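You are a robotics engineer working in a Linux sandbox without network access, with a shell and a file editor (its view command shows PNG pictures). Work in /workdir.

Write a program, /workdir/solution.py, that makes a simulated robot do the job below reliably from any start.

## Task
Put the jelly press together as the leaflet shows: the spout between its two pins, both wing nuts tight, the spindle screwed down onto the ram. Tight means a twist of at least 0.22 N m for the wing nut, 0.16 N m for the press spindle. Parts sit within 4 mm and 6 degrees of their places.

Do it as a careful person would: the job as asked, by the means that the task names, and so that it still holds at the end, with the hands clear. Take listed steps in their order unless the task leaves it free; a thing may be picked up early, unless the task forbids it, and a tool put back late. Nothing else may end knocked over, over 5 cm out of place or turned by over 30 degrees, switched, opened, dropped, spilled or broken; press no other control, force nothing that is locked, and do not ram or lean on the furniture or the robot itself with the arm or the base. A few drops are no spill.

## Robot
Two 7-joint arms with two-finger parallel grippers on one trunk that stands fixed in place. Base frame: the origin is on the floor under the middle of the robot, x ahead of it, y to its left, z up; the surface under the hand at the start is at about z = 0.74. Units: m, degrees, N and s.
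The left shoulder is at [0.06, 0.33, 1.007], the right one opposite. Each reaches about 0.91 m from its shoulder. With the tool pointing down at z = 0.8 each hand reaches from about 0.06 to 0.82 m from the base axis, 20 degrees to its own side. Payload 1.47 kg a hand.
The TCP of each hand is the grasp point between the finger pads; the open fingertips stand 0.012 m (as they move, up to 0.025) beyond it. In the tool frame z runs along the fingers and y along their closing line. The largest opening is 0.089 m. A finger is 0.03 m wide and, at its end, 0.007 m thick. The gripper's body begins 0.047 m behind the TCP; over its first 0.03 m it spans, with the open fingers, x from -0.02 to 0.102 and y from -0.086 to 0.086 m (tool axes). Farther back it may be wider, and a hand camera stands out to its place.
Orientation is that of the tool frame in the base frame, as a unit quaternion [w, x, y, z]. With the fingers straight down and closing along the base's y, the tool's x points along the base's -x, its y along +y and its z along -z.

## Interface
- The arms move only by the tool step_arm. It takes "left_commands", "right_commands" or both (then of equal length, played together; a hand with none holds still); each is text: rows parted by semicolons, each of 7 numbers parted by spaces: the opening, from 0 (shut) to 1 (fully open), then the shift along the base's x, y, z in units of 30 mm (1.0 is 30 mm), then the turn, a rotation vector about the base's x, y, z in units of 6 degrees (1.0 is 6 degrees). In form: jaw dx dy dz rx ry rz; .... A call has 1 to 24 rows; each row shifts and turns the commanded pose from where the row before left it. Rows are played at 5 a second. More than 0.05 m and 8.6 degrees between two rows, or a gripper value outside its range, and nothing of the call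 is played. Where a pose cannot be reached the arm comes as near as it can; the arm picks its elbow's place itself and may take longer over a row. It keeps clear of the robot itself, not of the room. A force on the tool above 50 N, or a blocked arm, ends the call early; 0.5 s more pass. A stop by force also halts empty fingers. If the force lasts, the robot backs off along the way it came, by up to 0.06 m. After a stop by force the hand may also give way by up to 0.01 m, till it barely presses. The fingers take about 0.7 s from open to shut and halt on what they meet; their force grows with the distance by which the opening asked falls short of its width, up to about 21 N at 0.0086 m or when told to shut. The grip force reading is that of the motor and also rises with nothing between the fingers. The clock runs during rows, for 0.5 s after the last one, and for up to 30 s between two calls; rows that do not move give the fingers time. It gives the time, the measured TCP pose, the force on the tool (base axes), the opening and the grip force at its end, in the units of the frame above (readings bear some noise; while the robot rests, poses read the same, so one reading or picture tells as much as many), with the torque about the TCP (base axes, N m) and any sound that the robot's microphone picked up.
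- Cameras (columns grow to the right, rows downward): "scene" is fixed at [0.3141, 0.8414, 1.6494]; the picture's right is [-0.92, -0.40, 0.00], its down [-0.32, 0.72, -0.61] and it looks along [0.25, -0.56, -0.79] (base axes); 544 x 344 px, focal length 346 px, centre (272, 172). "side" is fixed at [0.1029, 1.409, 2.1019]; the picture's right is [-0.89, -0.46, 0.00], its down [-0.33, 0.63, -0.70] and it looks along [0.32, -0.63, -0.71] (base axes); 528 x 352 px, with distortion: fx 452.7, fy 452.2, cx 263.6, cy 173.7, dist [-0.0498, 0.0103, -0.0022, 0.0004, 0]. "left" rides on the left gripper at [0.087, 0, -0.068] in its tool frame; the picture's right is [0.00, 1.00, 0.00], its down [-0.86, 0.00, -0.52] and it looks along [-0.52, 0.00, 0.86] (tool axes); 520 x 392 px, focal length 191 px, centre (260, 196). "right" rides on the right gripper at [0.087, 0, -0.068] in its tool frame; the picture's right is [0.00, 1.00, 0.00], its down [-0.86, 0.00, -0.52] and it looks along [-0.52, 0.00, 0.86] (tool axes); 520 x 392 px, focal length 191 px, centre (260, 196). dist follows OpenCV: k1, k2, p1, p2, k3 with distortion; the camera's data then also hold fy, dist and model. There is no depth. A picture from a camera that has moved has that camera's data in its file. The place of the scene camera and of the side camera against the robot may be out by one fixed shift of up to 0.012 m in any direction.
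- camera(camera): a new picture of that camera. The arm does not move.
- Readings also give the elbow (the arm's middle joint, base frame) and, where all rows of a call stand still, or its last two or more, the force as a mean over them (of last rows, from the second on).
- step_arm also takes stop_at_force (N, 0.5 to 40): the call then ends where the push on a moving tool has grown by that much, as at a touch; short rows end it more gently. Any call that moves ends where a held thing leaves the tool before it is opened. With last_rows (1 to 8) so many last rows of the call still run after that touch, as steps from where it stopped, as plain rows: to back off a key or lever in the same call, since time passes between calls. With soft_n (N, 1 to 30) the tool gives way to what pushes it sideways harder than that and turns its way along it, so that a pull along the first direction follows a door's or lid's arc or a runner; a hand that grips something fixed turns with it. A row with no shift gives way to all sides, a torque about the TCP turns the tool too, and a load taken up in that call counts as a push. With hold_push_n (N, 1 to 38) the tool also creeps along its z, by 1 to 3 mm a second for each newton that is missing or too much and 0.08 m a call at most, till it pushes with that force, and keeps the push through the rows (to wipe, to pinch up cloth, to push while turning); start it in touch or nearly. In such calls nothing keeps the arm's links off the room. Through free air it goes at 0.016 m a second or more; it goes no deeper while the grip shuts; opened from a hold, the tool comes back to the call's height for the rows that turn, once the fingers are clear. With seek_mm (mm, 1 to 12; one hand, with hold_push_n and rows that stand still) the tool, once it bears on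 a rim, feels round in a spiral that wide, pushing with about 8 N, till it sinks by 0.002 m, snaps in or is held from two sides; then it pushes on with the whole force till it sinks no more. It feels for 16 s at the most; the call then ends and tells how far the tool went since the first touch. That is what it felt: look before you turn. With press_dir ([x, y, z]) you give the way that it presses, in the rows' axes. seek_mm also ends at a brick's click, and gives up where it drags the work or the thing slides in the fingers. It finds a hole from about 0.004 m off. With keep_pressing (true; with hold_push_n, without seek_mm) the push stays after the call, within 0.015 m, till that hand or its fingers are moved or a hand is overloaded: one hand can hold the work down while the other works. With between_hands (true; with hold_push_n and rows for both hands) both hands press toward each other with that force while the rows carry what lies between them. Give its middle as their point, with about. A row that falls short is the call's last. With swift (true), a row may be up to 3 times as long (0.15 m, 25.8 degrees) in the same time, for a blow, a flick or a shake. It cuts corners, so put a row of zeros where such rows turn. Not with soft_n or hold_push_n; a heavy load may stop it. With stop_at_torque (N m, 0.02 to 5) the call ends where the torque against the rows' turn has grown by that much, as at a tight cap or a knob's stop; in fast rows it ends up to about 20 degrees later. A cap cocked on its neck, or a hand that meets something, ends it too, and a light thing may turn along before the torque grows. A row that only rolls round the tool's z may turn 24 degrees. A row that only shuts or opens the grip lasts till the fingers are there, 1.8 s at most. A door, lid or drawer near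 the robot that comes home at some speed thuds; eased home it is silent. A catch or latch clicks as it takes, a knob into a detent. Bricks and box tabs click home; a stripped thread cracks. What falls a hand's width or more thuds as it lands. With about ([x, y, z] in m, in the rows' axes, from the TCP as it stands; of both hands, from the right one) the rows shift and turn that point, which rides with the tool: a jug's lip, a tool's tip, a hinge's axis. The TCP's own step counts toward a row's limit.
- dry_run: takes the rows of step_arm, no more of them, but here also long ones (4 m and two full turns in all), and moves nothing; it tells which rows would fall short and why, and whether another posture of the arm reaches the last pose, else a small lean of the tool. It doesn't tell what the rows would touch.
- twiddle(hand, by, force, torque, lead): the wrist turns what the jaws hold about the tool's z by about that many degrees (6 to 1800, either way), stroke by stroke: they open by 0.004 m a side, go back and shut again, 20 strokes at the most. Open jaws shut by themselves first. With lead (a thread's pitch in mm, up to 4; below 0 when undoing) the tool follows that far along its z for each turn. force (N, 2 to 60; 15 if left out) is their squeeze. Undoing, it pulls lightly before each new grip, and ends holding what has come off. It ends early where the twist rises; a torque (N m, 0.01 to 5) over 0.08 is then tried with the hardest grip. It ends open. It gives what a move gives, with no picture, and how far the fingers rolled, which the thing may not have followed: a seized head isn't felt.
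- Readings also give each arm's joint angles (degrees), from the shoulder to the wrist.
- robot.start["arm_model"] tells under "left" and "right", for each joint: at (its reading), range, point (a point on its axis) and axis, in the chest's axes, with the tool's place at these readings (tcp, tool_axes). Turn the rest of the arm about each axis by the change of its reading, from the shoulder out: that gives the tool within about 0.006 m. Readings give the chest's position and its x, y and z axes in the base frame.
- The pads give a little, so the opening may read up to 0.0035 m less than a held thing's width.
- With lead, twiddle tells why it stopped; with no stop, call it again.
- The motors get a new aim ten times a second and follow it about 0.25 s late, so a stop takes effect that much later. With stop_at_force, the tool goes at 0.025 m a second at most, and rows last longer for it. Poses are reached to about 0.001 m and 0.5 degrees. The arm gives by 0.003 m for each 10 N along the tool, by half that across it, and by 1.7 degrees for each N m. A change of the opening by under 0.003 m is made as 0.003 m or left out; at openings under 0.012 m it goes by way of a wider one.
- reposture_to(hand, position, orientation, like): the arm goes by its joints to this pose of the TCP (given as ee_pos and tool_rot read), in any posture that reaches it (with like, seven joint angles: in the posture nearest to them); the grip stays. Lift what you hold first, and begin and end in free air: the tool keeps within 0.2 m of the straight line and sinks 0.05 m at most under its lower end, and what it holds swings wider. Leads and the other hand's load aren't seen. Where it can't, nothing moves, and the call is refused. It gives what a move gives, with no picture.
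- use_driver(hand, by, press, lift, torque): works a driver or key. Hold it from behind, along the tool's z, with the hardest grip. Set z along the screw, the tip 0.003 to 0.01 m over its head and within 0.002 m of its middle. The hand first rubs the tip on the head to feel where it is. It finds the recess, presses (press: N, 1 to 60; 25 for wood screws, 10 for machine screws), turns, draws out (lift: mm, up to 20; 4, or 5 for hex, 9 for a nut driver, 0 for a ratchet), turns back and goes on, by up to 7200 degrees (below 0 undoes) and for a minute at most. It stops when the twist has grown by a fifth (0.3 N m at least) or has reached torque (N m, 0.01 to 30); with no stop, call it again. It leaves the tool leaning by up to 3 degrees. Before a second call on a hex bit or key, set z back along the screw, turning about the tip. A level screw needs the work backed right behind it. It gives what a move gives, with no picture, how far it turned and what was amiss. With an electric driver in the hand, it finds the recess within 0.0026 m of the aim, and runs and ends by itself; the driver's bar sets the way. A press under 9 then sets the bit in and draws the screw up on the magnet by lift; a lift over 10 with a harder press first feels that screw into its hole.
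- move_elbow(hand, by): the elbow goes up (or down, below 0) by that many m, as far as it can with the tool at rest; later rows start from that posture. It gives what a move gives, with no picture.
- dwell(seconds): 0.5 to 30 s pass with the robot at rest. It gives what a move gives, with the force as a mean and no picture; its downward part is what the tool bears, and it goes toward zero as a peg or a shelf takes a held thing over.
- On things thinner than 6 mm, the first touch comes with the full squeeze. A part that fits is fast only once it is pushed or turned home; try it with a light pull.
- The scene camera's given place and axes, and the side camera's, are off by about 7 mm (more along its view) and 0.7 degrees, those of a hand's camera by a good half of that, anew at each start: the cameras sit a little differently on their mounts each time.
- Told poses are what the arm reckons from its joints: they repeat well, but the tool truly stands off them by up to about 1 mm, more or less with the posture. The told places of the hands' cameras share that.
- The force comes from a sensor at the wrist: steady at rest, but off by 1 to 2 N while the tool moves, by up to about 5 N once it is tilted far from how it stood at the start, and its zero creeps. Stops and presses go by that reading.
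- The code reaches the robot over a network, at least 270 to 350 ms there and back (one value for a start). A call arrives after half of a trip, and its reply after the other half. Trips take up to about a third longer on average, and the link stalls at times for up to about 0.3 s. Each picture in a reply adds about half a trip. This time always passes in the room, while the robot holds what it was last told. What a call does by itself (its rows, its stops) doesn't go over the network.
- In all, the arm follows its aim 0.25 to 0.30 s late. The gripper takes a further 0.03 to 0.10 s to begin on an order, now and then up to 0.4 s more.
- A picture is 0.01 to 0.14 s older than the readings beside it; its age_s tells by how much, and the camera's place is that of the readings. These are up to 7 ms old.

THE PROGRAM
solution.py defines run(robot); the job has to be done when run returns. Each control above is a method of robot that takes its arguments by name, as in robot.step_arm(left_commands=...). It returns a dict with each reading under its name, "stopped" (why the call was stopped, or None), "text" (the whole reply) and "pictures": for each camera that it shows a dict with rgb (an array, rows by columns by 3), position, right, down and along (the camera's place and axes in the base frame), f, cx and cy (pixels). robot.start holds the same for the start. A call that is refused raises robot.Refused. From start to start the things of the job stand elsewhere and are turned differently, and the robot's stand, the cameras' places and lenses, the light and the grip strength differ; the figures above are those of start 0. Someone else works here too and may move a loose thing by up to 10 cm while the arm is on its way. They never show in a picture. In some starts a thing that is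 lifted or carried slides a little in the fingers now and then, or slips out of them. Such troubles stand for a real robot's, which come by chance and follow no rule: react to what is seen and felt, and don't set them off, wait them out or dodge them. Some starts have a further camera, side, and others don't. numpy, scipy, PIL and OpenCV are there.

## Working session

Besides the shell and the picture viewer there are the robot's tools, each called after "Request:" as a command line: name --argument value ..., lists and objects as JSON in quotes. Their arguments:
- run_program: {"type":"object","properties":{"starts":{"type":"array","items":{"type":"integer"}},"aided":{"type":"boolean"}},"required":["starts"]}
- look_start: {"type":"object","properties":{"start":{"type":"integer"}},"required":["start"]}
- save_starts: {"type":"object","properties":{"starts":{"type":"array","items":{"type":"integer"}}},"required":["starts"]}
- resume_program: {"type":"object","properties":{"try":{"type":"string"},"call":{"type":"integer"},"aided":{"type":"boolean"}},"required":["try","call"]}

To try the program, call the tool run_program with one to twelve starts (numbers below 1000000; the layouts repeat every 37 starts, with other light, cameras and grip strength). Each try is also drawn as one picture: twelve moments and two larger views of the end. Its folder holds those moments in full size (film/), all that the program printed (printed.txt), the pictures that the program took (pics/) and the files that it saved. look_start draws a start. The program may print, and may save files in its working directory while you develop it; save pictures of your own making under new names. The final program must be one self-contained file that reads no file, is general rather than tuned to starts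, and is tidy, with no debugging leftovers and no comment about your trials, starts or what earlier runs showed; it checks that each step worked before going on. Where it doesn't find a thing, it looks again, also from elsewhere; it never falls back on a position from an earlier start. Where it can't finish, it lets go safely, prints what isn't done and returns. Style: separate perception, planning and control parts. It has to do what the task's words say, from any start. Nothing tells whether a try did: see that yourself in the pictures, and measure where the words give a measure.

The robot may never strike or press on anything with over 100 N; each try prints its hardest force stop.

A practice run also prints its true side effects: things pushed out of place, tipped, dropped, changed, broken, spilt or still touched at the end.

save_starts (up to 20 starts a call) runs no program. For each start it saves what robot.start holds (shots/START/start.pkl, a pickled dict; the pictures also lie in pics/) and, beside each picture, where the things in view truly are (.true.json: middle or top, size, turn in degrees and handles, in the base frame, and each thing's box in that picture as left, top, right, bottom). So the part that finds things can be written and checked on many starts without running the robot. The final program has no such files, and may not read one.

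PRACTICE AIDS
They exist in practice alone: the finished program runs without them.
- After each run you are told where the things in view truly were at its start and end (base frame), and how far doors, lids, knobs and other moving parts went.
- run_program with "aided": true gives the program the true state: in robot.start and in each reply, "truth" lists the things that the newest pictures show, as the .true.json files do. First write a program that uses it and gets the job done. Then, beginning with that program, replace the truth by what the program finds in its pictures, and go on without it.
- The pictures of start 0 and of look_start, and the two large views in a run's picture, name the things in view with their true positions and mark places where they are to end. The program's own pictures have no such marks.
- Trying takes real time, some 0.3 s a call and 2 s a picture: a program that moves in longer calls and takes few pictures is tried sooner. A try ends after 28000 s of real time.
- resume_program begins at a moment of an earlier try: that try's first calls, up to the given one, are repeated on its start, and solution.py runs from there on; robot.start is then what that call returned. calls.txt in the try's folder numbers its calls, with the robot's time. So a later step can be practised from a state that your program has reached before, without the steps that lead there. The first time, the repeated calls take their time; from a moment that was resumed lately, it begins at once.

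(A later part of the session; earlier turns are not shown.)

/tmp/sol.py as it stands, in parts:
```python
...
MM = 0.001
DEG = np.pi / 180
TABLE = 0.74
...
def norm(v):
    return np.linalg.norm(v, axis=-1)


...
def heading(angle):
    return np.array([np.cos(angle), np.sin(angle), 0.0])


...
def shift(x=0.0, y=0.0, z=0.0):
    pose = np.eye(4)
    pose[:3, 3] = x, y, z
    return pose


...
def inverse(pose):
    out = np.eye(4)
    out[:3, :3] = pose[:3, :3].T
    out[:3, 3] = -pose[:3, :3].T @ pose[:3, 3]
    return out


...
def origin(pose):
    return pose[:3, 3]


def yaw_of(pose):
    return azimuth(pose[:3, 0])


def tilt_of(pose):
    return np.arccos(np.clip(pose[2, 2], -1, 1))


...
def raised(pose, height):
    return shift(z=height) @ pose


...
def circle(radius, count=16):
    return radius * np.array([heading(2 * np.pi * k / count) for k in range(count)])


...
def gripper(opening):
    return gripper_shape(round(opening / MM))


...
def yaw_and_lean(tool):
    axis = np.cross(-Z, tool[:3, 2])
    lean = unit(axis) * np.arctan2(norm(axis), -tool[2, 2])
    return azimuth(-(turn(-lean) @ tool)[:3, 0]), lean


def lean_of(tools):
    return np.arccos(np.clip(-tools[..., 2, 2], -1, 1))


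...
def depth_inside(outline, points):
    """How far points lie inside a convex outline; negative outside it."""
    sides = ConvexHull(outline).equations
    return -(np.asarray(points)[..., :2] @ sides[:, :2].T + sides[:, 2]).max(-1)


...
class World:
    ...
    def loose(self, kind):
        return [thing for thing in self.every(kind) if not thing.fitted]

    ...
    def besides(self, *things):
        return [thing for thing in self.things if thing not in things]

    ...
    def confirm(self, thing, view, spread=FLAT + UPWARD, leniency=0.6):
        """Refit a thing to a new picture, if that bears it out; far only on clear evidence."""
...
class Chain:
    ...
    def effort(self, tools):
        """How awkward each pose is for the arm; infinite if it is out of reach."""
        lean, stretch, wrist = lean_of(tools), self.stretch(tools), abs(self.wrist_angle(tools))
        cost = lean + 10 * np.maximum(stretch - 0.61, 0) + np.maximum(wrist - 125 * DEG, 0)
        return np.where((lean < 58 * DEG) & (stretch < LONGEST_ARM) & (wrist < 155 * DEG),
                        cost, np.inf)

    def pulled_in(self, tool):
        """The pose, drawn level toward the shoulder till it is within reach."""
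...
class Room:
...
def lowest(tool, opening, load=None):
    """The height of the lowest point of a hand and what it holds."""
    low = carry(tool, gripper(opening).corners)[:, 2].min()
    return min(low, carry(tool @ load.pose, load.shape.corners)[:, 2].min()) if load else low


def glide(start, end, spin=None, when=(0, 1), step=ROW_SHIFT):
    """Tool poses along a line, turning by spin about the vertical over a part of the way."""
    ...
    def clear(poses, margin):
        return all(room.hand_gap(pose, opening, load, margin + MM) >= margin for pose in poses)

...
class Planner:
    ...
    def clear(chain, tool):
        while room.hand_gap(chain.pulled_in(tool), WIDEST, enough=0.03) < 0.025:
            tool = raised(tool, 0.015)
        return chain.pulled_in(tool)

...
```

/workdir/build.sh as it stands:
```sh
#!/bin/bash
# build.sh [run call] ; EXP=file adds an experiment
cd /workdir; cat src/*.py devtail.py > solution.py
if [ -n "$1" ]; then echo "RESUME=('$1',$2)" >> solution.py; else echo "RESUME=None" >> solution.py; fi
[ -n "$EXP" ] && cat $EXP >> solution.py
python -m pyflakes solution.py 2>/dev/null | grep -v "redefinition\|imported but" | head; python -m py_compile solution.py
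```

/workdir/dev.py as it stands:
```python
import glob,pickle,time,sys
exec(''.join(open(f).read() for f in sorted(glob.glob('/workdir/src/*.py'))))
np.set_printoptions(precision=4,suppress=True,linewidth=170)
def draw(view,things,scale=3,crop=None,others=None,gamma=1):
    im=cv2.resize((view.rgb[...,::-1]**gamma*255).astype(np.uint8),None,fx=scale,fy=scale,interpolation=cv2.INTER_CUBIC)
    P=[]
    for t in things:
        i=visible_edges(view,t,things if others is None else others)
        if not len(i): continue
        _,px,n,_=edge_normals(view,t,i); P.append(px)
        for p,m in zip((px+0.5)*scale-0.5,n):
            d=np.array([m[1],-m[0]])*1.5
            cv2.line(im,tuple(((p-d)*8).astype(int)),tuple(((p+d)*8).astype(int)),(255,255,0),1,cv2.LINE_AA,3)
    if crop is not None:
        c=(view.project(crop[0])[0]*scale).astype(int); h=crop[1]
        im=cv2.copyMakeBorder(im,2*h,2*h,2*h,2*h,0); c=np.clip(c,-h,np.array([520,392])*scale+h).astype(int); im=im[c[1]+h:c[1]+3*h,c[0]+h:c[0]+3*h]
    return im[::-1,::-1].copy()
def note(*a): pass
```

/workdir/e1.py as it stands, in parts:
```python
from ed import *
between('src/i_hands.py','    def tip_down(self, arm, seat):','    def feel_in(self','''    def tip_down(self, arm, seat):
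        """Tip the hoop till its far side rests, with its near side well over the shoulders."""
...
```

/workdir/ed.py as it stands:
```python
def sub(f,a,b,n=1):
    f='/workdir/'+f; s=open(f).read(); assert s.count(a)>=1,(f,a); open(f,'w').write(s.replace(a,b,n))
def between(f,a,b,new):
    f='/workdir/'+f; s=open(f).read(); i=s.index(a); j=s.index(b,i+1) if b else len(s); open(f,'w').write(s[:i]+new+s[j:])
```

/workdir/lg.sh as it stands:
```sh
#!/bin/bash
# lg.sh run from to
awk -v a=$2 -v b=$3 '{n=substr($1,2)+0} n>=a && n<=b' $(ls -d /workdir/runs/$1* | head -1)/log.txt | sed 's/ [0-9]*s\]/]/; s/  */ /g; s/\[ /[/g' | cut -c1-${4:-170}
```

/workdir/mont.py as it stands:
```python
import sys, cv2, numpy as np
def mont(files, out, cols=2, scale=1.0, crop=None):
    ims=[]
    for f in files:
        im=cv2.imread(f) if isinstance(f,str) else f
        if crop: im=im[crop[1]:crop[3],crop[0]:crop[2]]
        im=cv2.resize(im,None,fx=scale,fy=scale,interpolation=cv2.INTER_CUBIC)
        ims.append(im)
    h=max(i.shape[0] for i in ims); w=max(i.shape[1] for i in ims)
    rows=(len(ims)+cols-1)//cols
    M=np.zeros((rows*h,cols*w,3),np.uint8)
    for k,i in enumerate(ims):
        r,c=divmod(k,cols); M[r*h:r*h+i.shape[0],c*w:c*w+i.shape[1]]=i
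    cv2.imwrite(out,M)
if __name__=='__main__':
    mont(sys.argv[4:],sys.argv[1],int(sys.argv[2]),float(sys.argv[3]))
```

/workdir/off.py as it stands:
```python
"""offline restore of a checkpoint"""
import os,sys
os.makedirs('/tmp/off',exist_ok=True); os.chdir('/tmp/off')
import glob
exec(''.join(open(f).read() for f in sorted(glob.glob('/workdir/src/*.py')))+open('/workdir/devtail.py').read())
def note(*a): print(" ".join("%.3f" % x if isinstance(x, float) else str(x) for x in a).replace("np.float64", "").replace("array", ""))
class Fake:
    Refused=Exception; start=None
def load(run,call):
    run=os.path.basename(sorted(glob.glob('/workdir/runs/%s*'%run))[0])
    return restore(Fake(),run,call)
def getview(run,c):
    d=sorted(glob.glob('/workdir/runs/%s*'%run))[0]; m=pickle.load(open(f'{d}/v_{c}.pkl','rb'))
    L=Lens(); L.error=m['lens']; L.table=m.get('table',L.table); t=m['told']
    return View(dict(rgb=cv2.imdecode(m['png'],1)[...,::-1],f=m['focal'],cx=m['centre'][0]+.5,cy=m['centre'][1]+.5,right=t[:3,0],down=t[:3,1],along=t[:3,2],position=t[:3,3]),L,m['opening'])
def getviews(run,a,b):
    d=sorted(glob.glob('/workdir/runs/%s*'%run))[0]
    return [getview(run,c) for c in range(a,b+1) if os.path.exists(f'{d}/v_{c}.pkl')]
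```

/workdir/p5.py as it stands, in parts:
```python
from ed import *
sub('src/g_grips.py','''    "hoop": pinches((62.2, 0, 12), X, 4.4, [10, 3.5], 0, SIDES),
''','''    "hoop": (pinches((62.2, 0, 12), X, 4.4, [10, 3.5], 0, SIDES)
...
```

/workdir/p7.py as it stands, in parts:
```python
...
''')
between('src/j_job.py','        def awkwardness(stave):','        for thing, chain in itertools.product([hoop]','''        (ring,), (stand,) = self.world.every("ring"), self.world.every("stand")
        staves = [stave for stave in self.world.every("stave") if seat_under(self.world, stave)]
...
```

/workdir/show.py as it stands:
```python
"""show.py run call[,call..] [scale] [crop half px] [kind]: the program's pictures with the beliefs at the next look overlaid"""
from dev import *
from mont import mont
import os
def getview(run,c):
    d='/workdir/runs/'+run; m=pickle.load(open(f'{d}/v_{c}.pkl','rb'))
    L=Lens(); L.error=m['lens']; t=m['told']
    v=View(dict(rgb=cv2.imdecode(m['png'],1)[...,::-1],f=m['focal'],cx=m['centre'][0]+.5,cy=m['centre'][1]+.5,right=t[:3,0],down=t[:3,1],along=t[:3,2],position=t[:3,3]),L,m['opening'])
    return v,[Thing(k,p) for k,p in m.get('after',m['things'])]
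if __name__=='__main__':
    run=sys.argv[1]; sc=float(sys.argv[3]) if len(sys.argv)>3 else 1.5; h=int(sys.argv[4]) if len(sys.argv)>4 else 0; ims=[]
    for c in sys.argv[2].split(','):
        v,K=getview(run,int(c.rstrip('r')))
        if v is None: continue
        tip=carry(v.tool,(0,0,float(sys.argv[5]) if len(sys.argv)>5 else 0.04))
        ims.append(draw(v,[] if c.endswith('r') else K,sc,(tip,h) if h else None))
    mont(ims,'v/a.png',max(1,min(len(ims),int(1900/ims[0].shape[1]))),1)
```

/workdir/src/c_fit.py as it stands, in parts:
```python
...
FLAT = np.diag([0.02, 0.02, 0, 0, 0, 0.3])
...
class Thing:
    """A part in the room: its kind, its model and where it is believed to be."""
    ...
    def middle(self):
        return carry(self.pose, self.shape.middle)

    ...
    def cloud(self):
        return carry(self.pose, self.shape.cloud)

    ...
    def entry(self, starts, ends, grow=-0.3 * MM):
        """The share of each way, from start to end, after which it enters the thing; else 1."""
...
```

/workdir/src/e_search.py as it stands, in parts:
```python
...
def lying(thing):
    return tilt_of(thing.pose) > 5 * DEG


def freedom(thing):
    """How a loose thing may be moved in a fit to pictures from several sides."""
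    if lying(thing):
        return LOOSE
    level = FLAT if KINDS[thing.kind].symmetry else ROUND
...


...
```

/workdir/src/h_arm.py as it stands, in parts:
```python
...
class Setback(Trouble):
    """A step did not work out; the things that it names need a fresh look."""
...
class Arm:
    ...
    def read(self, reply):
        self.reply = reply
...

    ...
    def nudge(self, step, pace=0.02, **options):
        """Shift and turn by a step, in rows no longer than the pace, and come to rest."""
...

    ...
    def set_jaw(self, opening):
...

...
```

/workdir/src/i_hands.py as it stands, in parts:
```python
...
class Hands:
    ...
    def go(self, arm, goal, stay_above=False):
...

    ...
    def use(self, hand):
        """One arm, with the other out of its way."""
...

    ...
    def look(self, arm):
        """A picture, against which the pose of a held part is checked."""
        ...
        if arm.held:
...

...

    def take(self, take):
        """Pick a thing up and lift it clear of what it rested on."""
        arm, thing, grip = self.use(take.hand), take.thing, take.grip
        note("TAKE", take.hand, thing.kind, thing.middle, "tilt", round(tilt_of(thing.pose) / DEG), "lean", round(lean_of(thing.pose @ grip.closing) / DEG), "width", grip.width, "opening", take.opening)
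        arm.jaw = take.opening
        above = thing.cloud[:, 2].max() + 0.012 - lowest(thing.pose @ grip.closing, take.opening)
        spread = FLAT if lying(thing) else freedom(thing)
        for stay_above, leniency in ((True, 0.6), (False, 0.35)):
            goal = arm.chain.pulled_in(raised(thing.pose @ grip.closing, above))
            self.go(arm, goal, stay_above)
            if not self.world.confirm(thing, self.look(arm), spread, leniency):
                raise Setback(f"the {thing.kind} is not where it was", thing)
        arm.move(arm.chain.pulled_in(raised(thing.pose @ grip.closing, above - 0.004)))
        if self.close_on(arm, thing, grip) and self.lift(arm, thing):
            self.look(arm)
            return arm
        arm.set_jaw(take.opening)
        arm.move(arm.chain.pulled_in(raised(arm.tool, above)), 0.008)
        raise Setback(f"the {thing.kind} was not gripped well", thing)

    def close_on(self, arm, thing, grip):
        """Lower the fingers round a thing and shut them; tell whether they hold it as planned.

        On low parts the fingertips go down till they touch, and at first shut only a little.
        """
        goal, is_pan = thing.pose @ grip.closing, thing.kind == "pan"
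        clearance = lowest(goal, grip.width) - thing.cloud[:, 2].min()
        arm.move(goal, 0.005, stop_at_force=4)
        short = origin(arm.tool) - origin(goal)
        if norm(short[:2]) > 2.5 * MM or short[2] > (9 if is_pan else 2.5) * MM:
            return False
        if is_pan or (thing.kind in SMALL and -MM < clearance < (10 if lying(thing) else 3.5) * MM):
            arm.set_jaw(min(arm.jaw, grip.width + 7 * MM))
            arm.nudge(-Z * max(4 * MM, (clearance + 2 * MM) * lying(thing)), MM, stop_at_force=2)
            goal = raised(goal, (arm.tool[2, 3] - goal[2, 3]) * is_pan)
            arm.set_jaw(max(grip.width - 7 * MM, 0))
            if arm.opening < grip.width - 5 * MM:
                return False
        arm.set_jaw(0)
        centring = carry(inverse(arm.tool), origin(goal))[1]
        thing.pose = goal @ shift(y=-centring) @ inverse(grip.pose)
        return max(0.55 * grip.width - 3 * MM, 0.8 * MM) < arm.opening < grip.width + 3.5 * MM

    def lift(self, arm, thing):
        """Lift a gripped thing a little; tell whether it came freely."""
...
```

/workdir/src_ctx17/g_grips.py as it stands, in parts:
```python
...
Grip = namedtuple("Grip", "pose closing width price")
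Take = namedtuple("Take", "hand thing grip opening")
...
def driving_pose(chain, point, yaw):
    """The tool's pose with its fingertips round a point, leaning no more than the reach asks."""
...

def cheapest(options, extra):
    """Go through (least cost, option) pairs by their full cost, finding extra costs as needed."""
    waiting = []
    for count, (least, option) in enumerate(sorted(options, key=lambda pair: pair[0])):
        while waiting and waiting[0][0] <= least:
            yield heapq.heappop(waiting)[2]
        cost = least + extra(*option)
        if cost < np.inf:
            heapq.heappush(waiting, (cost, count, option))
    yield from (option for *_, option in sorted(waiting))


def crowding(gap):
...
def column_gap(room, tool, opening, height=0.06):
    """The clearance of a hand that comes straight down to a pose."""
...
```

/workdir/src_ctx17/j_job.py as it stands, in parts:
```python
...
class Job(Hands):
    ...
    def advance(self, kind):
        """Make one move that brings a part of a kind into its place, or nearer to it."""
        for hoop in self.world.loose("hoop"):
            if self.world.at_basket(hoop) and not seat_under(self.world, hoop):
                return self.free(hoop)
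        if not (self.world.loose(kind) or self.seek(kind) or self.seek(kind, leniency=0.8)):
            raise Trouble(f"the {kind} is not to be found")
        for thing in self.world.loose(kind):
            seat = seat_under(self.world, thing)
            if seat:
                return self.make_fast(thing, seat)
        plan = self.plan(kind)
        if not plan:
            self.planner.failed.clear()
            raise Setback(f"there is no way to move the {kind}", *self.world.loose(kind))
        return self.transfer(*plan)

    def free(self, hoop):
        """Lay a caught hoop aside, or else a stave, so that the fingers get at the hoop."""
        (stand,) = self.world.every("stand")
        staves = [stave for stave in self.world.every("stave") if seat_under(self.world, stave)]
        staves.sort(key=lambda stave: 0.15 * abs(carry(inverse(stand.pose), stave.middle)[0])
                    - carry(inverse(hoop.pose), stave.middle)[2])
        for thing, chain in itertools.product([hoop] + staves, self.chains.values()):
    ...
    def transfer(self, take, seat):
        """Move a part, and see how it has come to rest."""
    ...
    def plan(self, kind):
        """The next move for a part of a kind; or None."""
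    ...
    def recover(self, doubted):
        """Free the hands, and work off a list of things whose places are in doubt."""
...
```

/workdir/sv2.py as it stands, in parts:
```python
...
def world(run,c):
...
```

```bash
cd /workdir; python - <<'E'
from ed import sub, between
open('src/g_grips.py','a').write('''
    def slides(self, thing):
        """Touches, each with a shift, that slide a low and hemmed-in part into the open."""
        room, back, touches = self.room(thing), inverse(thing.pose), []
        for (hand, chain), yaw, aside in itertools.product(
                self.chains.items(), yaw_of(thing.pose) + np.arange(0, 360, 15) * DEG, (0, 5, -5)):
            tool = fingertip_touch(chain, thing, yaw, aside * MM)
            if tool is not None:
                cost = chain.effort(tool) + crowding(column_gap(room, tool, 0)) + 0.05 * abs(aside)
                touches += [(cost - 20 * (thing.middle[2] - tool[2, 3]), hand, tool)] * int(cost < 9)
        touches.sort(key=lambda touch: touch[0])
        for move, (_, hand, tool) in itertools.product(self.ways_out(thing)[:40], touches[:40]):
            way = glide(tool, shift(*move) @ tool, step=0.01)
            if all(self.chains[hand].effort(pose) < np.inf and room.gap(gripper(0), pose, 2 * MM) > MM
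                   for pose in way):
                yield Take(hand, thing, Grip(back @ tool, back @ tool, 0, 0), 0), move

    def ways_out(self, thing):
        """Free level shifts that bring a low part clearly more room, the best first."""
        others, points = self.world.besides(thing), thing.cloud[::1 + len(thing.cloud) // 300]
        tree = cKDTree(np.vstack([other.cloud[:, :2] for other in others]))

        def price(move):
            edge = depth_inside(self.world.outline, points + move).min()
            gap = tree.query((points + move)[:, :2], distance_upper_bound=0.04)[0].min()
            return 10 * max(0.04 - min(gap, edge / 2), 0) + norm(move)

        moves = []
        for way in circle(0.2, 72) * (points[:, 2].max() < TABLE + 0.06):
            shares = np.min([other.entry(points, points + way, -1.5 * MM) for other in others], 0)
            moves += [way * share for share in np.arange(0.1, shares[shares > 0].min(initial=1), 0.1)]
        return sorted((move for move in moves if price(move) < price(0 * Z) - 0.05), key=price)
''')
sub('src/g_grips.py','''def cheapest(options, extra):''','''def fingertip_touch(chain, thing, yaw, aside):
    """The tool's pose at which its shut fingertips come down on a thing's middle; or None."""
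    points = thing.cloud
    spot = thing.middle * (1, 1, 0) + aside * heading(yaw + np.pi / 2) + points[:, 2].max() * Z
    tool = driving_pose(chain, spot + 0.01 * Z, yaw)
    if tool is None:
        return None
    share = Thing("hand", tool, gripper(0)).entry(points, points + 0.03 * Z, 0).min()
    return raised(tool, -0.03 * share) if share < 1 else None


def cheapest(options, extra):''')
between('src/i_hands.py','    def take(self, take):','    def close_on(','''    def come_over(self, take):
        """Bring a hand to just over a thing, looking on the way; tell its height over the grip."""
        arm, thing, grip = self.use(take.hand), take.thing, take.grip
        arm.jaw = take.opening
        above = thing.cloud[:, 2].max() + 0.012 - lowest(thing.pose @ grip.closing, take.opening)
        spread = FLAT if lying(thing) else freedom(thing)
        for stay_above, leniency in ((True, 0.6), (False, 0.35)):
            goal = arm.chain.pulled_in(raised(thing.pose @ grip.closing, above))
            self.go(arm, goal, stay_above)
            if not self.world.confirm(thing, self.look(arm), spread, leniency):
                raise Setback(f"the {thing.kind} is not where it was", thing)
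        arm.move(arm.chain.pulled_in(raised(thing.pose @ grip.closing, above - 0.004)))
        return above

    def slide(self, take, move):
        """Press the shut fingertips lightly on a thing and draw it along."""
        arm, thing = self.arms[take.hand], take.thing
        note("SLIDE", take.hand, thing.kind, thing.middle, move)
        above = self.come_over(take)
        if arm.move(raised(thing.pose @ take.grip.pose, -6 * MM), 0.002, stop_at_force=3):
            start = origin(arm.tool)
            arm.nudge(move, 0.004, hold_push_n=5, press_dir=(-Z).tolist(), stop_at_force=15)
            thing.pose = shift(*(origin(arm.tool) - start) * (1, 1, 0)) @ thing.pose
        arm.move(arm.chain.pulled_in(raised(arm.tool, above + 0.01)), 0.008)

    def take(self, take):
        """Pick a thing up and lift it clear of what it rested on."""
        arm, thing, grip = self.arms[take.hand], take.thing, take.grip
        note("TAKE", take.hand, thing.kind, thing.middle, "tilt", round(tilt_of(thing.pose) / DEG), "lean", round(lean_of(thing.pose @ grip.closing) / DEG), "width", grip.width, "opening", take.opening)
        above = self.come_over(take)
        if self.close_on(arm, thing, grip) and self.lift(arm, thing):
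            self.look(arm)
            return arm
        arm.set_jaw(take.opening)
        arm.move(arm.chain.pulled_in(raised(arm.tool, above)), 0.008)
        raise Setback(f"the {thing.kind} was not gripped well", thing)

''')
sub('src/j_job.py','''        plan = self.plan(kind)
        if not plan:
            self.planner.failed.clear()
            raise Setback(f"there is no way to move the {kind}", *self.world.loose(kind))
        return self.transfer(*plan)
''','''        plan = self.plan(kind)
        if not plan or len(self.planner.failed) > 2:
            for thing in [plan[0].thing] if plan else self.world.loose(kind):
                for take, move in self.planner.slides(thing):
                    self.planner.failed.clear()
                    self.slide(take, move)
                    return self.recover([thing])
        if not plan:
            self.planner.failed.clear()
            raise Setback(f"there is no way to move the {kind}", *self.world.loose(kind))
        return self.transfer(*plan)
''')
E
cat > t62.py <<'E'
exec(open('/workdir/off.py').read())
for run,call,kind in (('070_start522',514,'stave'),('070_start522',441,'stave'),('070_start553',712,'nut'),('070_start553',726,'nut')):
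    job=load(run,call)
    for t in job.world.loose(kind):
        t0=time.process_time()
        print(run,call,t.middle,tilt_of(t.pose)/DEG)
        for take,move in itertools.islice(job.planner.slides(t),2):
            tool=t.pose@take.grip.pose
            print('  ',take.hand,origin(tool),yaw_and_lean(tool)[0]/DEG,lean_of(tool)/DEG,move)
        print('  ',time.process_time()-t0)
E
OMP_NUM_THREADS=1 python t62.py
```

```text
070_start522 514 [ 0.451 -0.192  0.746] 89.99999484156466
   1.096628897
070_start522 441 [ 0.447 -0.206  0.753] 93.92394100864617
   0.5929007920000002
070_start553 712 [ 0.565 -0.073  0.751] 8.537736462515939e-07
   left [ 0.57  -0.074  0.787] -105.2512215179312 1.2074182697257333e-06 [0.046 0.039 0.   ]
   left [ 0.57  -0.074  0.787] 74.74877848206876 1.2074182697257333e-06 [0.046 0.039 0.   ]
   0.7513813690000002
070_start553 726 [ 0.566 -0.072  0.751] 8.537736462515939e-07
   left [ 0.571 -0.073  0.787] -101.44179952694681 1.2074182697257333e-06 [0.046 0.039 0.   ]
   left [ 0.571 -0.073  0.787] 78.55820047305313 1.2074182697257333e-06 [0.046 0.039 0.   ]
   0.7424207640000002
```

```bash
cd /workdir; cat > t63.py <<'E'
exec(open('/workdir/off.py').read())
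for run,call,kind in (('070_start522',514,'stave'),('070_start522',441,'stave')):
    job=load(run,call)
    for t in job.world.loose(kind):
        print(t.pose)
        print(job.planner.ways_out(t)[:3])
        others=job.world.besides(t); points=t.cloud[::1+len(t.cloud)//300]
        print([ (o.kind,o.middle.round(3),round(yaw_of(o.pose)/DEG)) for o in others if norm(o.middle-t.middle)<0.25])
        L=[]
        for way in circle(0.2,72):
            sh=np.min([o.entry(points,points+way,-1.5*MM) for o in others],0); L.append(round(200*sh[sh>0].min(initial=1)))
        print(L)
E
OMP_NUM_THREADS=1 python t63.py
```

```text
[[ 0.021 -0.    -1.     0.498]
 [ 1.     0.     0.021 -0.193]
 [ 0.    -1.     0.     0.746]
 [ 0.     0.     0.     1.   ]]
[]
[('rack', array([ 0.435, -0.1  ,  0.751]), 0), ('board', array([ 0.495, -0.25 ,  0.758]), 0), ('hoop', array([ 0.648, -0.099,  0.748]), 12), ('washer', array([ 0.501, -0.25 ,  0.758]), 0), ('washer', array([ 0.542, -0.25 ,  0.758]), 0)]
[200, 32, 16, 11, 8, 7, 6, 5, 4, 4, 4, 3, 3, 3, 3, 3, 3, 3, 3, 3, 3, 3, 3, 3, 3, 3, 4, 4, 4, 5, 6, 7, 8, 11, 16, 32, 200, 89, 44, 30, 22, 18, 15, 13, 12, 11, 10, 9, 9, 8, 8, 8, 8, 8, 8, 8, 8, 8, 8, 8, 9, 9, 10, 11, 12, 13, 15, 18, 22, 29, 44, 86]
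[[-0.193  0.002 -0.981  0.494]
 [-0.913  0.366  0.18  -0.214]
 [ 0.359  0.931 -0.068  0.756]
 [ 0.     0.     0.     1.   ]]
[]
[('rack', array([ 0.435, -0.1  ,  0.751]), 0), ('board', array([ 0.495, -0.25 ,  0.758]), 0), ('hoop', array([ 0.648, -0.099,  0.748]), 12), ('washer', array([ 0.501, -0.25 ,  0.758]), 0), ('washer', array([ 0.542, -0.25 ,  0.758]), 0)]
[75, 200, 61, 41, 31, 25, 21, 19, 17, 15, 14, 13, 12, 12, 11, 11, 11, 11, 11, 11, 11, 11, 11, 12, 12, 13, 14, 15, 17, 19, 21, 25, 32, 42, 200, 200, 200, 200, 62, 42, 32, 26, 22, 19, 17, 15, 14, 13, 12, 12, 11, 11, 11, 11, 11, 11, 11, 11, 11, 12, 12, 13, 14, 15, 17, 19, 21, 25, 31, 41, 61, 73]
```

```bash
cd /workdir; python - <<'E'
from ed import sub, between
between('src/g_grips.py','    def slides(self, thing):',None,'''    def slides(self, thing):
        """Touches, each with a shift, that slide a low and hemmed-in part into the open."""
        if thing.cloud[:, 2].max() > TABLE + 0.06:
            return
        room, touches = self.room(thing), []
        for (hand, chain), yaw, aside in itertools.product(
                self.chains.items(), yaw_of(thing.pose) + np.arange(0, 360, 15) * DEG, (0, 5, -5)):
            tool = fingertip_touch(chain, thing, yaw, aside * MM)
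            if tool is not None:
                cost = chain.effort(tool) + crowding(column_gap(room, tool, 0)) + 0.05 * abs(aside)
                touches += [(cost + 20 * tool[2, 3], hand, tool)] * int(cost < np.inf)
        touches.sort(key=lambda touch: touch[0])
        for move, (_, hand, tool) in itertools.product(self.ways_out(thing)[:40], touches[:40]):
            if all(self.chains[hand].effort(pose) < np.inf and room.gap(gripper(0), pose) > MM
                   for pose in glide(tool, shift(*move) @ tool, step=0.01)):
                grip = inverse(thing.pose) @ tool
                yield Take(hand, thing, Grip(grip, grip, 0, 0), 0), move

    def ways_out(self, thing):
        """Free level shifts that give a part clearly more room, the best first."""
        others, points = self.world.besides(thing), thing.cloud[::1 + len(thing.cloud) // 300]
        around, tree = self.room(thing).points, cKDTree(points[:, :2])
        around = around[norm(around - thing.middle) < 0.3]

        def crowd(move):
            gaps = tree.query((around - move)[:, :2], distance_upper_bound=0.03)[0]
            return np.sum(np.maximum(0.03 - gaps, 0))

        options, now = [], crowd(0 * Z)
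        for way in circle(0.2, 72):
            shares = np.min([other.entry(points, points + way, -1.5 * MM) for other in others], 0)
            for share in np.arange(0.1, shares[shares > 0].min(initial=1), 0.1):
                left = crowd(way * share)
                if left < 0.6 * now and depth_inside(self.world.outline, points + way * share).min() > 0.03:
                    options.append((left / now + 0.5 * share, way * share))
        return [move for _, move in sorted(options, key=lambda option: option[0])]
''')
E
OMP_NUM_THREADS=1 python t62.py; ./build.sh 070_start522 514
```

```text
070_start522 514 [ 0.451 -0.192  0.746] 89.99999484156466
   right [ 0.451 -0.192  0.776] 178.79923840588805 0.0 [0.12 0.   0.  ]
   right [ 0.451 -0.197  0.776] 178.79923840588805 0.0 [0.12 0.   0.  ]
   1.3238141790000002
070_start522 441 [ 0.447 -0.206  0.753] 93.92394100864617
   right [ 0.447 -0.206  0.786] -176.92064605393657 0.0 [0.139 0.012 0.   ]
   right [ 0.447 -0.206  0.787] 168.07935394606346 1.2074182697257333e-06 [0.139 0.012 0.   ]
   0.8562584629999999
070_start553 712 [ 0.565 -0.073  0.751] 8.537736462515939e-07
   left [ 0.57  -0.074  0.787] -105.2512215179312 1.2074182697257333e-06 [0.039 0.01  0.   ]
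   left [ 0.57  -0.074  0.787] 74.74877848206876 1.2074182697257333e-06 [0.039 0.01  0.   ]
   0.8367346769999999
070_start553 726 [ 0.566 -0.072  0.751] 8.537736462515939e-07
   left [ 0.571 -0.073  0.787] -101.44179952694681 1.2074182697257333e-06 [0.039 0.01  0.   ]
   left [ 0.571 -0.073  0.787] 78.55820047305313 1.2074182697257333e-06 [0.039 0.01  0.   ]
   0.7858175680000006
```

Request:
resume_program --try "070_start522" --call 514

```text
start 522: the program ran to its end; ended at 2996 s after 699 calls; force stops 0; side effects: none; picture: runs/071_start522/film.png
truly, at the start (base frame, m): jelly press stand middle [0.567, 0.142, 0.835], turned -91.0 degrees; juice pan middle [0.496, 0.621, 0.75], turned -85.0 degrees; socket ring middle [0.588, 0.416, 0.749], turned -162.0 degrees; oak stave middle [0.428, 0.03, 0.787], turned 121.0 degrees; oak stave middle [0.54, -0.058, 0.787], turned -124.0 degrees; oak stave middle [0.72, 0.011, 0.787], turned 151.0 degrees; oak stave middle [0.381, 0.034, 0.787], turned -91.0 degrees; oak stave middle [0.542, -0.177, 0.787], turned 172.0 degrees; oak stave middle [0.7, -0.256, 0.787], turned 161.0 degrees; oak stave middle [0.468, -0.346, 0.787], turned -127.0 degrees; oak stave middle [0.534, -0.37, 0.787], turned -93.0 degrees; oak stave middle [0.51, -0.015, 0.787], turned 175.0 degrees; basket hoop middle [0.653, -0.099, 0.748], turned -98.0 degrees; wooden ram middle [0.8, 0.534, 0.788], turned 60.0 degrees; press yoke middle [0.391, 0.224, 0.751], turned -104.0 degrees; thick washer middle [0.501, -0.25, 0.758], turned -90.0 degrees
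truly, at the end (base frame, m): jelly press stand middle [0.567, 0.142, 0.835], turned -91.0 degrees; juice pan middle [0.553, 0.142, 0.782], turned -91.0 degrees; socket ring middle [0.568, 0.144, 0.785], turned -11.0 degrees; oak stave middle [0.558, 0.197, 0.827], turned -171.0 degrees; oak stave middle [0.596, 0.19, 0.827], turned -30.0 degrees; oak stave middle [0.62, 0.161, 0.827], turned -71.0 degrees; oak stave middle [0.595, 0.093, 0.827], turned 29.0 degrees; oak stave middle [0.511, 0.142, 0.827], turned -91.0 degrees; oak stave middle [0.525, 0.179, 0.827], turned -130.0 degrees; oak stave middle [0.524, 0.107, 0.827], turned 129.0 degrees; oak stave middle [0.62, 0.122, 0.827], turned -111.0 degrees; oak stave middle [0.557, 0.087, 0.827], turned 170.0 degrees; basket hoop middle [0.566, 0.14, 0.865], turned 149.0 degrees; wooden ram middle [0.567, 0.142, 0.842], turned -108.0 degrees; press yoke middle [0.567, 0.143, 0.911], turned 88.0 degrees; thick washer middle [0.564, 0.029, 0.918], turned -152.0 degrees
Setback: the ram slipped out of the fingers
undone: []
```

```bash
cd /workdir; ./lg.sh 071_start522 514 545 190 | cut -c1-190; grep -n "TIGHT\|SLIDE\|TAKE.*stave" runs/071_start522/log.txt | cut -c1-140; ./build.sh 070_start553 712
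```

```text
[514] CHECKPOINT ['stave']
[514] SLIDE right stave [0.451 -0.192 0.746] [0.12 0. 0. ]
[515] . r 10x[-4.9 30.1 0. 0.4 0.1 58.7] p [451.1 -191.7 979.2] F [0.1, -1.2, 0.0] T [0.19, 0.03, -0.01] w0.0 g16 
[516] confirm stave 0.520 [-0.109 0.336 0. ] 0.510 [-0.287 0.48 0. ] [-0. 0. -0.067]
[517] . r 3x[-0.2 -0.4 0. -0.2 -0.4 0.3] p [450.8 -191.6 979.2] F [0.3, -1.2, 0.0] T [0.18, 0.07, 0.0] w0.0 g17 
[518] . r 11x[0.1 -0.5 -191.3 0. 0.3 -0.3] {'stop_at_force': 10} p [450.7 -192.4 788.8] F [0.2, -1.2, 0.2] T [0.18, 0.04, 0.0] w0.0 g16 
[519] confirm stave 0.300 [0.126 0.413 0. ] 0.310 [0.081 0.666 0. ] [-0. 0. -0.164]
[520] . r 3x[0.3 0.6 -4.5 0.2 -0.2 0.3] p [451.1 -192.4 784.6] F [0.2, -1.2, 0.2] T [0.18, 0.05, 0.0] w0.0 g16 
[521] . r 10x[-0.1 0.6 -14.3 0.3 -0.2 -0.2] {'stop_at_force': 3} p [451.3 -191.2 776. ] F [0.3, -1.3, 0.6] T [0.19, 0.06, 0.0] w0.0 g17 stopped in row 7 (right hand): the force on the tool c
[522] . r 24x[120. 0. 0. 0. 0. 0.] {'hold_push_n': 5, 'press_dir': [-0.0, -0.0, -1.0], 'stop_at_force': 15} p [492.1 -191.8 776.1] F [0.5, -1.4, 0.6] T [0.21, 0.06, -0.01] w0.0 g16 stopped i
[523] . r 5x[0. 0. 22. 0. 0. 0.] p [492. -191.3 797.8] F [0.2, -1.2, 0.1] T [0.18, 0.04, -0.01] w0.0 g16 
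[524] . r 20x[9.8 -18.4 182.4 -0.5 0.2 -59. ] p [502.3 -210. 979.9] F [0.0, -1.1, 0.1] T [0.17, 0.01, 0.0] w88.8 g0 
[526] . r 19x[-0.4 34.8 -0.2 -0.2 -0.1 120.1] p [502.3 -174.5 980.1] F [0.3, -1.4, 0.1] T [0.21, 0.05, 0.0] w88.8 g0 
[528] . r 19x[-202. -375.8 99.6 0.1 -0.1 -10.2] p [299.6 -550.2 1079. ] F [0.4, -1.3, 0.0] T [0.2, 0.08, -0.01] w88.8 g0 
[529] . r 2x[0.7 -0.1 0.7 0.1 0.2 0.1] {'stop_at_force': 10} p [301.3 -550.1 1079.7] F [0.1, -1.1, 0.0] T [0.17, 0.04, 0.0] w88.8 g0 
[530] . l 22x[151.1 -716.6 0. 0.2 0.4 -129.9] p [451.5 -165.3 1081.5] F [-0.5, 0.2, 0.0] T [-0.03, -0.1, -0.02] w88.8 g0 
[531] . l 7x[20.3 -26.5 -101.7 -0.1 0.2 -0.1] p [471.9 -192.8 978.4] F [-0.5, 0.1, 0.1] T [-0.02, -0.09, -0.02] w88.8 g0 
[532] recheck rack 0.510 0.520 [0.118 -0.165 0. ]
[532] recheck board 0.500 0.500 [-0.12 0.161 0. ]
[532] recheck hoop 0.470 0.470 [0.08 0.303 0. ]
[532] found stave [((0.55), ([0.489, -0.193, 0.75 ]), 87)]
[532] CHECKPOINT ['stave']
[533] . l 7x[-14.1 17.8 81. 0. 0. 0. ] p [457.5 -174.6 1059.5] F [-0.7, -0.1, 0.0] T [0.03, -0.12, -0.01] w88.8 g0 
[534] . l reposture_to {'position': [0.4575, -0.1746, 1.0595], 'orientation': [-0.003, -0.001, 1.0, -0.001], 'like': [51.621400651290095, 42.55476601295332, 0.0, 40.268017709706044, 0.332646
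[534] relaxed left [51. 42. 2. 41. -1. 97. -128.]
[534] TAKE right stave [0.489 -0.193 0.75 ] tilt 87 lean 3 width 0.031 opening 0.053
[535] . l 23x[-158. 725. 20. 0.7 -0.2 130. ] p [299.3 550.1 1079.3] F [-0.5, 0.2, 0.1] T [-0.04, -0.09, -0.01] w88.8 g0 
[536] . l 2x[0.4 0.2 0.1 0.1 -0. -0.1] {'stop_at_force': 10} p [299.3 550. 1079.3] F [-0.5, 0.3, 0.1] T [-0.04, -0.09, -0.01] w88.8 g0 
[537] . r 15x[221.5 357.3 0. -3.4 -1.3 -51.3] p [522.2 -192.7 1080.2] F [0.0, -1.4, 0.3] T [0.2, 0.01, 0.0] w52.8 g0 
[538] confirm stave 0.450 [0.215 0.573 0. ] 0.460 [0.99 1.093 0. ] [0. -0. -0.136]
[539] . r 3x[0.4 0.2 0. -0. 0.2 -0. ] p [522.3 -192.6 1080. ] F [0.2, -1.1, 0.0] T [0.16, 0.05, 0.0] w52.8 g0 
[540] . r 16x[0.3 0.1 -285.5 -0. 0.1 -0.2] {'stop_at_force': 10} p [522.2 -191.9 795. ] F [0.2, -1.0, 0.0] T [0.15, 0.05, -0.01] w52.8 g0 
[541] confirm stave 0.350 [0.106 0.787 0. ] 0.390 [0.268 1.116 0. ] [0. -0. 0.106]
[542] . r 3x[0.8 1.1 -4.7 -0.1 -0.2 0.1] p [523.5 -191.2 789.9] F [0.2, -0.8, 0.0] T [0.11, 0.05, 0.0] w52.8 g0 
[543] . r 6x[-0.5 0.4 -18.7 -0. -0.3 -0. ] {'stop_at_force': 4} p [523. -191.2 771.8] F [0.3, -1.0, 0.1] T [0.16, 0.06, 0.0] w52.8 g0 
[544] . r 3x[0. 0. 0. 0. 0. 0.] p [523.1 -191.2 771.9] F [0.2, -0.9, 0.1] T [0.14, 0.06, 0.0] w31.2 g21 
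[545] . r 9x[0. 0. 30. 0. 0. 0.] {'stop_at_force': 8} p [522.8 -190.9 801.9] F [0.4, -1.0, -0.4] T [0.15, 0.06, 0.0] w31.2 g22 
2:[514 15s] SLIDE right stave [ 0.451 -0.192  0.746] [0.12 0.   0.  ]
26:[534 33s] TAKE right stave [ 0.489 -0.193  0.75 ] tilt 87 lean 3 width 0.031 opening 0.053
66:[567 38s] TAKE right stave [ 0.71  -0.376  0.749] tilt 92 lean 35 width 0.031 opening 0.053
113:[607 41s] TAKE left stave [0.563 0.377 0.788] tilt 0 lean 0 width 0.012 opening 0.034
573:[977 66s] TIGHT nut True -0.157
745:[1125 73s] TIGHT nut True -0.157
846:[1209 76s] TIGHT spindle True 0.051
```

Request:
resume_program --try "070_start553" --call 712

```text
start 553: the program ran to its end; ended at 2986 s after 490 calls; force stops 0; side effects: none; picture: runs/072_start553/film.png
truly, at the start (base frame, m): jelly press stand middle [0.692, 0.278, 0.835], turned -92.0 degrees; juice pan middle [0.515, 0.635, 0.75], turned 103.0 degrees; socket ring middle [0.746, 0.508, 0.749], turned -2.0 degrees; oak stave middle [0.566, 0.096, 0.787], turned -37.0 degrees; oak stave middle [0.763, 0.065, 0.787], turned -177.0 degrees; oak stave middle [0.518, 0.2, 0.787], turned 146.0 degrees; oak stave middle [0.616, -0.222, 0.787], turned 153.0 degrees; oak stave middle [0.648, 0.101, 0.787], turned -153.0 degrees; oak stave middle [0.375, 0.041, 0.787], turned 49.0 degrees; oak stave middle [0.459, 0.24, 0.787], turned -89.0 degrees; oak stave middle [0.487, 0.153, 0.787], turned -156.0 degrees; oak stave middle [0.51, 0.095, 0.787], turned -163.0 degrees; basket hoop middle [0.651, -0.022, 0.748], turned -84.0 degrees; wooden ram middle [0.747, 0.681, 0.788], turned -41.0 degrees; press yoke middle [0.405, 0.234, 0.751], turned 92.0 degrees; thick washer middle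 [0.551, -0.15, 0.758], turned -90.0 degrees
truly, at the end (base frame, m): jelly press stand middle [0.692, 0.278, 0.835], turned -92.0 degrees; juice pan middle [0.677, 0.279, 0.782], turned -92.0 degrees; socket ring middle [0.695, 0.278, 0.785], turned -92.0 degrees; oak stave middle [0.719, 0.228, 0.827], turned 28.0 degrees; oak stave middle [0.744, 0.257, 0.827], turned -112.0 degrees; oak stave middle [0.685, 0.334, 0.827], turned -172.0 degrees; oak stave middle [0.636, 0.28, 0.827], turned 88.0 degrees; oak stave middle [0.681, 0.223, 0.827], turned 168.0 degrees; oak stave middle [0.746, 0.295, 0.827], turned 108.0 degrees; oak stave middle [0.723, 0.326, 0.827], turned -32.0 degrees; oak stave middle [0.649, 0.243, 0.827], turned -52.0 degrees; oak stave middle [0.651, 0.316, 0.827], turned 48.0 degrees; basket hoop middle [0.692, 0.28, 0.865], turned 28.0 degrees; wooden ram middle [0.692, 0.279, 0.842], turned -103.0 degrees; press yoke middle [0.693, 0.278, 0.911], turned -92.0 degrees; wing nut middle [0.697, 0.39, 0.931], turned -132.0 degrees
Setback: the spindle does not go in
undone: []
```

```bash
cd /workdir; grep "^\[522 " runs/071_start522/log.txt | cut -c150-600; ./lg.sh 072_start553 712 722 260 | grep -v confirm | tail -5; grep -n "TIGHT\|SLIDE\|TAKE\|found nut\|LOST" runs/072_start553/log.txt | cut -c1-140; n=$(grep "LOST the spindle does" runs/072_start553/log.txt | sed 's/\[\([0-9]*\).*/\1/'); ./lg.sh 072_start553 $((n-52)) $n 210 | grep -v confirm | grep "LEFT\|inhand\|seek_mm\|off\|hold_push\| 20\. " 
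```

```text
 F [0.5, -1.4, 0.6] T [0.21, 0.06, -0.01] w0.0 g16 stopped in row 9 (right hand): the force on the tool changed by as much as was asked; the commanded pose now lies on the row's line, as far along as the tool got 
[718] . l 3x[0.5 -0.1 -3.8 -0. 0. 0. ] p [569.2 -73.3 794.3] F [0.6, 0.9, 0.5] T [-0.15, 0.07, -0.01] w0.0 g21 
[719] . l 9x[0.5 0. -13.9 0. 0. 0.1] {'stop_at_force': 3} p [570.4 -74.4 786.5] F [0.4, 0.7, 1.0] T [-0.17, 0.06, -0.02] w0.0 g21 stopped in row 7 (left hand): the force on the tool changed by as much as was asked; the commanded pose now lies on the row's line
[720] . l 13x[38.6 10.4 0. 0. 0. 0. ] {'hold_push_n': 5, 'press_dir': [-0.0, -0.0, -1.0], 'stop_at_force': 15} p [608.7 -64.5 763.8] F [-1.5, 2.7, 5.6] T [-0.09, 0.2, 0.0] w0.0 g21 
[721] . l 5x[0. 0. 22. 0. 0. 0.] p [607.8 -63.8 781.6] F [0.9, 0.6, -0.4] T [-0.11, 0.12, -0.02] w0.0 g21 
[722] . l 22x[-12. 0.7 85.3 0. 0. -126.3] p [596. -63.4 867.3] F [1.4, 0.8, -0.2] T [-0.14, 0.19, -0.01] w88.6 g0 
2:[712 4s] SLIDE left nut [ 0.565 -0.073  0.751] [0.039 0.01  0.   ]
26:[735 12s] found nut [((0.71), ([ 0.566, -0.073,  0.751]), 0), ((0.16), ([ 0.681, -0.17 ,  0.755]), 29)]
28:[735 15s] SLIDE left nut [ 0.566 -0.073  0.751] [0.039 0.01  0.   ]
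62:[766 21s] found nut [((0.56), ([ 0.566, -0.066,  0.751]), 0), ((0.12), ([ 0.587, -0.066,  0.752]), 76)]
64:[766 24s] SLIDE left nut [ 0.566 -0.066  0.751] [0.04  0.003 0.   ]
98:[797 33s] found nut [((0.54), ([ 0.566, -0.067,  0.754]), 0), ((0.07), ([ 0.593, -0.067,  0.753]), 151)]
100:[797 36s] SLIDE left nut [ 0.566 -0.067  0.754] [0.04  0.003 0.   ]
131:[826 51s] found nut [((0.01), ([ 0.605, -0.064,  0.751]), 0)]
161:[853 72s] found nut [((0.58), ([ 0.577, -0.059,  0.747]), 101), ((0.18), ([ 0.589, -0.061,  0.747]), 98)]
163:[853 76s] TAKE right nut [ 0.577 -0.059  0.747] tilt 101 lean 10 width 0.045 opening 0.067
209:[896 77s] found nut [((0.6), ([0.66 , 0.011, 0.751]), 0)]
211:[896 77s] TAKE left nut [0.66  0.011 0.751] tilt 0 lean 0 width 0.003 opening 0.025
335:[1002 79s] TIGHT nut True -0.151
337:[1002 79s] TAKE right spindle [ 0.68  -0.168  0.764] tilt 89 lean 0 width 0.053 opening 0.067
379:[1037 83s] TAKE left spindle [0.684 0.011 0.765] tilt 90 lean 50 width 0.050 opening 0.072
450:[1086 91s] LOST the spindle does not go in
491:[1122 96s] TAKE left spindle [0.671 0.01  0.757] tilt 71 lean 35 width 0.053 opening 0.075
581:[1198 99s] TIGHT spindle True 0.071
[1047] inhand spindle 0.500 0.600 [1.1 -0.9 -1.2] [0. -0.7 -0. ] 
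[1050] inhand spindle 0.580 0.610 [0. 0. 0.] [-0. -0. -0.] 
[1050] off [-0.906 -0.059 30.807] [-0.133 0.374 0.119]
[1053] inhand spindle 0.600 0.610 [0. 0. 0.] [-0. 0. -0.] 
[1053] off [0.101 -0.878 22.547] [-0.389 -0.128 -0.074]
[1056] inhand spindle 0.600 0.700 [11. 0.1 10.7] [-0. 1.5 -0. ] MOVED
[1056] off [0.835 1.993 -8.156] [1.638 -0.684 -0.074]
[1058] LEFT -9.674
[1059] . l 14x[0. 0. 0. 0. 0. -45.] {'hold_push_n': 4, 'press_dir': [-0.0, -0.0, -1.0], 'about': [0.0013869142401383705, 0.018226083832420747, -0.08786730084786243]} p [678.4 264.3 996.5] F [0.1, 1.2, 3.5] T [0
[1060] . l 22x[0. 0. 20. 0. 0. 0.] {'stop_at_force': 8} p [678.4 265.9 1014.5] F [0.6, 1.1, -1.5] T [-0.09, 0.0, -0.04] w49.3 g25 
[1062] inhand spindle 0.360 0.560 [1. -0. 0.4] [-0. 0.6 -0. ] 
[1062] off [1.204 0.91 30.093] [0.248 -0.718 -0.093]
[1065] inhand spindle 0.550 0.490 [-0. 0. -0.] [-0. 0. -0.] 
[1065] off [-0.075 -0.35 22.45 ] [0.397 -0.062 0.021]
[1068] inhand spindle 0.530 0.500 [0. 0. -0.] [-0. 0. -0.] 
[1068] off [-0.506 -0.098 6.875] [-0.254 -0.276 0.117]
[1070] LEFT -10.627
[1071] . l 14x[0. 0. 0. 0. 0. -45.] {'hold_push_n': 4, 'press_dir': [-0.0, -0.0, -1.0], 'about': [0.0018485499769265168, 0.018052467454200083, -0.08874668974089406]} p [677.3 265.5 996.5] F [0.9, 0.6, 1.9] T [0
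[1072] . l 22x[0. 0. 20. 0. 0. 0.] {'stop_at_force': 8} p [678. 266.6 1015. ] F [0.2, 1.2, -1.9] T [-0.08, -0.07, -0.07] w49.3 g25 
[1074] inhand spindle 0.550 0.560 [-0. 0. -0.1] [-0. 0.1 -0. ] 
[1074] off [1.077 0.814 30.932] [-0.126 0.016 -0.002]
[1077] inhand spindle 0.540 0.540 [0. 0. 0.] [-0. 0. -0.] 
[1077] off [-0.193 -0.365 22.64 ] [0.246 -0.288 0.037]
[1080] inhand spindle 0.560 0.510 [0. 0. 0.] [-0. -0. -0.] 
[1080] off [0.121 -0.103 7.039] [0.031 0.309 0.053]
[1082] LEFT -11.049
[1083] . l 14x[0. 0. 0. 0. 0. -45.] {'hold_push_n': 4, 'press_dir': [-0.0, -0.0, -1.0], 'about': [0.0012719952249732325, 0.01829152958645014, -0.0887299868072845]} p [677.8 264.5 996.3] F [1.5, 0.9, 2.0] T [-0.
[1084] . l 22x[0. 0. 20. 0. 0. 0.] {'stop_at_force': 8} p [678.8 265.3 1014.9] F [0.3, 1.0, -1.4] T [-0.09, -0.03, -0.05] w49.0 g25 
[1086] inhand spindle 0.400 0.400 [0. 0. -0.] [0. 0. 0.] 
```

```bash
cd /workdir; python show.py 072_start553 1053,1056,1056r,1068 3 75 0.06; n=$(grep "LOST the spindle does" runs/070_start550/log.txt | sed 's/\[\([0-9]*\).*/\1/'); ./lg.sh 070_start550 $((n-60)) $n 150 | grep -v confirm | grep "LEFT\|inhand\|seek_mm\|off\|TAKE\| 20\. " | cut -c1-150
```

```text
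[972] TAKE left spindle [0.727 0.001 0.765] tilt 90 lean 45 width 0.053 opening 0.075
[982] inhand spindle 0.540 0.610 [-3.9 0.4 3.8] [-0. 0.2 0. ] MOVED
[985] inhand spindle 0.530 0.540 [-0.1 0. -0. ] [-0. -0.1 -0. ] 
[985] off [-0.911 -1.642 30.194] [0.3 -0.169 0.065]
[988] inhand spindle 0.510 0.510 [-0. 0. -0.] [-0. 0. -0.] 
[988] off [0.402 0.428 22.745] [0.383 -0.142 0.194]
[991] inhand spindle 0.500 0.470 [-0. 0. -0.] [-0. -0. -0.] 
[991] off [0.119 0.43 6.819] [0.42 -0.105 -0.38 ]
[993] LEFT 5.272
[994] . l 3x[0. 0. 0. 0. 0. 0.] {'hold_push_n': 6, 'seek_mm': 4, 'press_dir': [-0.0, -0.0, -1.0]} p [647.3 245.6 996.3] F [1.2, 0.8, 5.0] T [0.23, 0.0
[996] . l 22x[0. 0. 20. 0. 0. 0.] {'stop_at_force': 8} p [630.7 251.4 1012.9] F [1.0, 0.5, -1.9] T [0.0, 0.04, 0.08] w53.7 g19 
[997] . l 11x[17.2 -5.2 20. 0.3 2.1 44.7] p [648.5 245.2 1033.1] F [0.9, 0.4, -2.2] T [0.05, 0.12, 0.16] w53.7 g19 
[998] inhand spindle 0.330 0.420 [9.3 -0.1 10.2] [-0. -1.5 -0. ] MOVED
[998] off [-0.411 -0.989 27.51 ] [-1.557 -0.124 0.117]
[1001] inhand spindle 0.390 0.410 [-0. 0. 0.] [-0. -0.1 -0. ] 
[1001] off [-0.115 0.669 23.609] [-0.264 -0.056 0.077]
[1004] inhand spindle 0.400 0.420 [0.1 0. -0.1] [0. 0.3 0. ] 
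[1004] off [-0.618 -0.057 7.023] [0.476 0.134 0.125]
[1006] LEFT -9.331
[1008] . l 22x[0. 0. 20. 0. 0. 0.] {'stop_at_force': 8} p [633.7 251.7 1014.2] F [0.9, 0.4, -2.0] T [0.01, 0.04, 0.08] w53.7 g19 
[1010] inhand spindle 0.390 0.380 [0.1 0. -0. ] [-0. 0.2 -0. ] 
[1010] off [-0.919 0.214 31.009] [0.312 0.368 0.324]
[1013] inhand spindle 0.450 0.470 [0.1 0. -0.2] [-0. 0.2 -0. ] 
[1013] off [0.54 0.24 23.033] [0.185 0.147 0.217]
[1016] inhand spindle 0.420 0.380 [0.1 -0. -0. ] [-0. 0.1 -0. ] 
[1016] off [0.232 0.083 7.589] [0.267 0.031 0.225]
[1018] LEFT -8.944
[1020] . l 22x[0. 0. 20. 0. 0. 0.] {'stop_at_force': 8} p [633.7 252.2 1014.8] F [0.8, 0.5, -1.9] T [0.0, 0.03, 0.06] w53.7 g20 
[1022] inhand spindle 0.400 0.400 [0.2 0. -0.1] [-0. 0.3 -0. ] 
```

View /workdir/v/a.png

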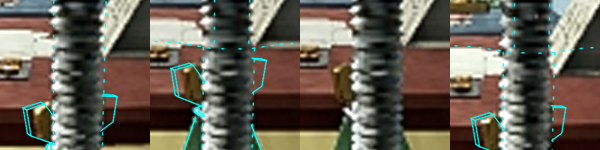

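```bash
cd /workdir; python - <<'E'
from show import *
from mont import mont
ims=[]
for run,c in (('072_start553',1053),('072_start553',1056),('070_start550',991),('070_start550',998)):
    v,K=getview(run,c)
    im=draw(v,[k for k in K if k.kind=='spindle'],1.6,None)
    ims.append(im[:, 200:630])
mont(ims,'v/a.png',4,1)
E
```

```text
(no output)
```

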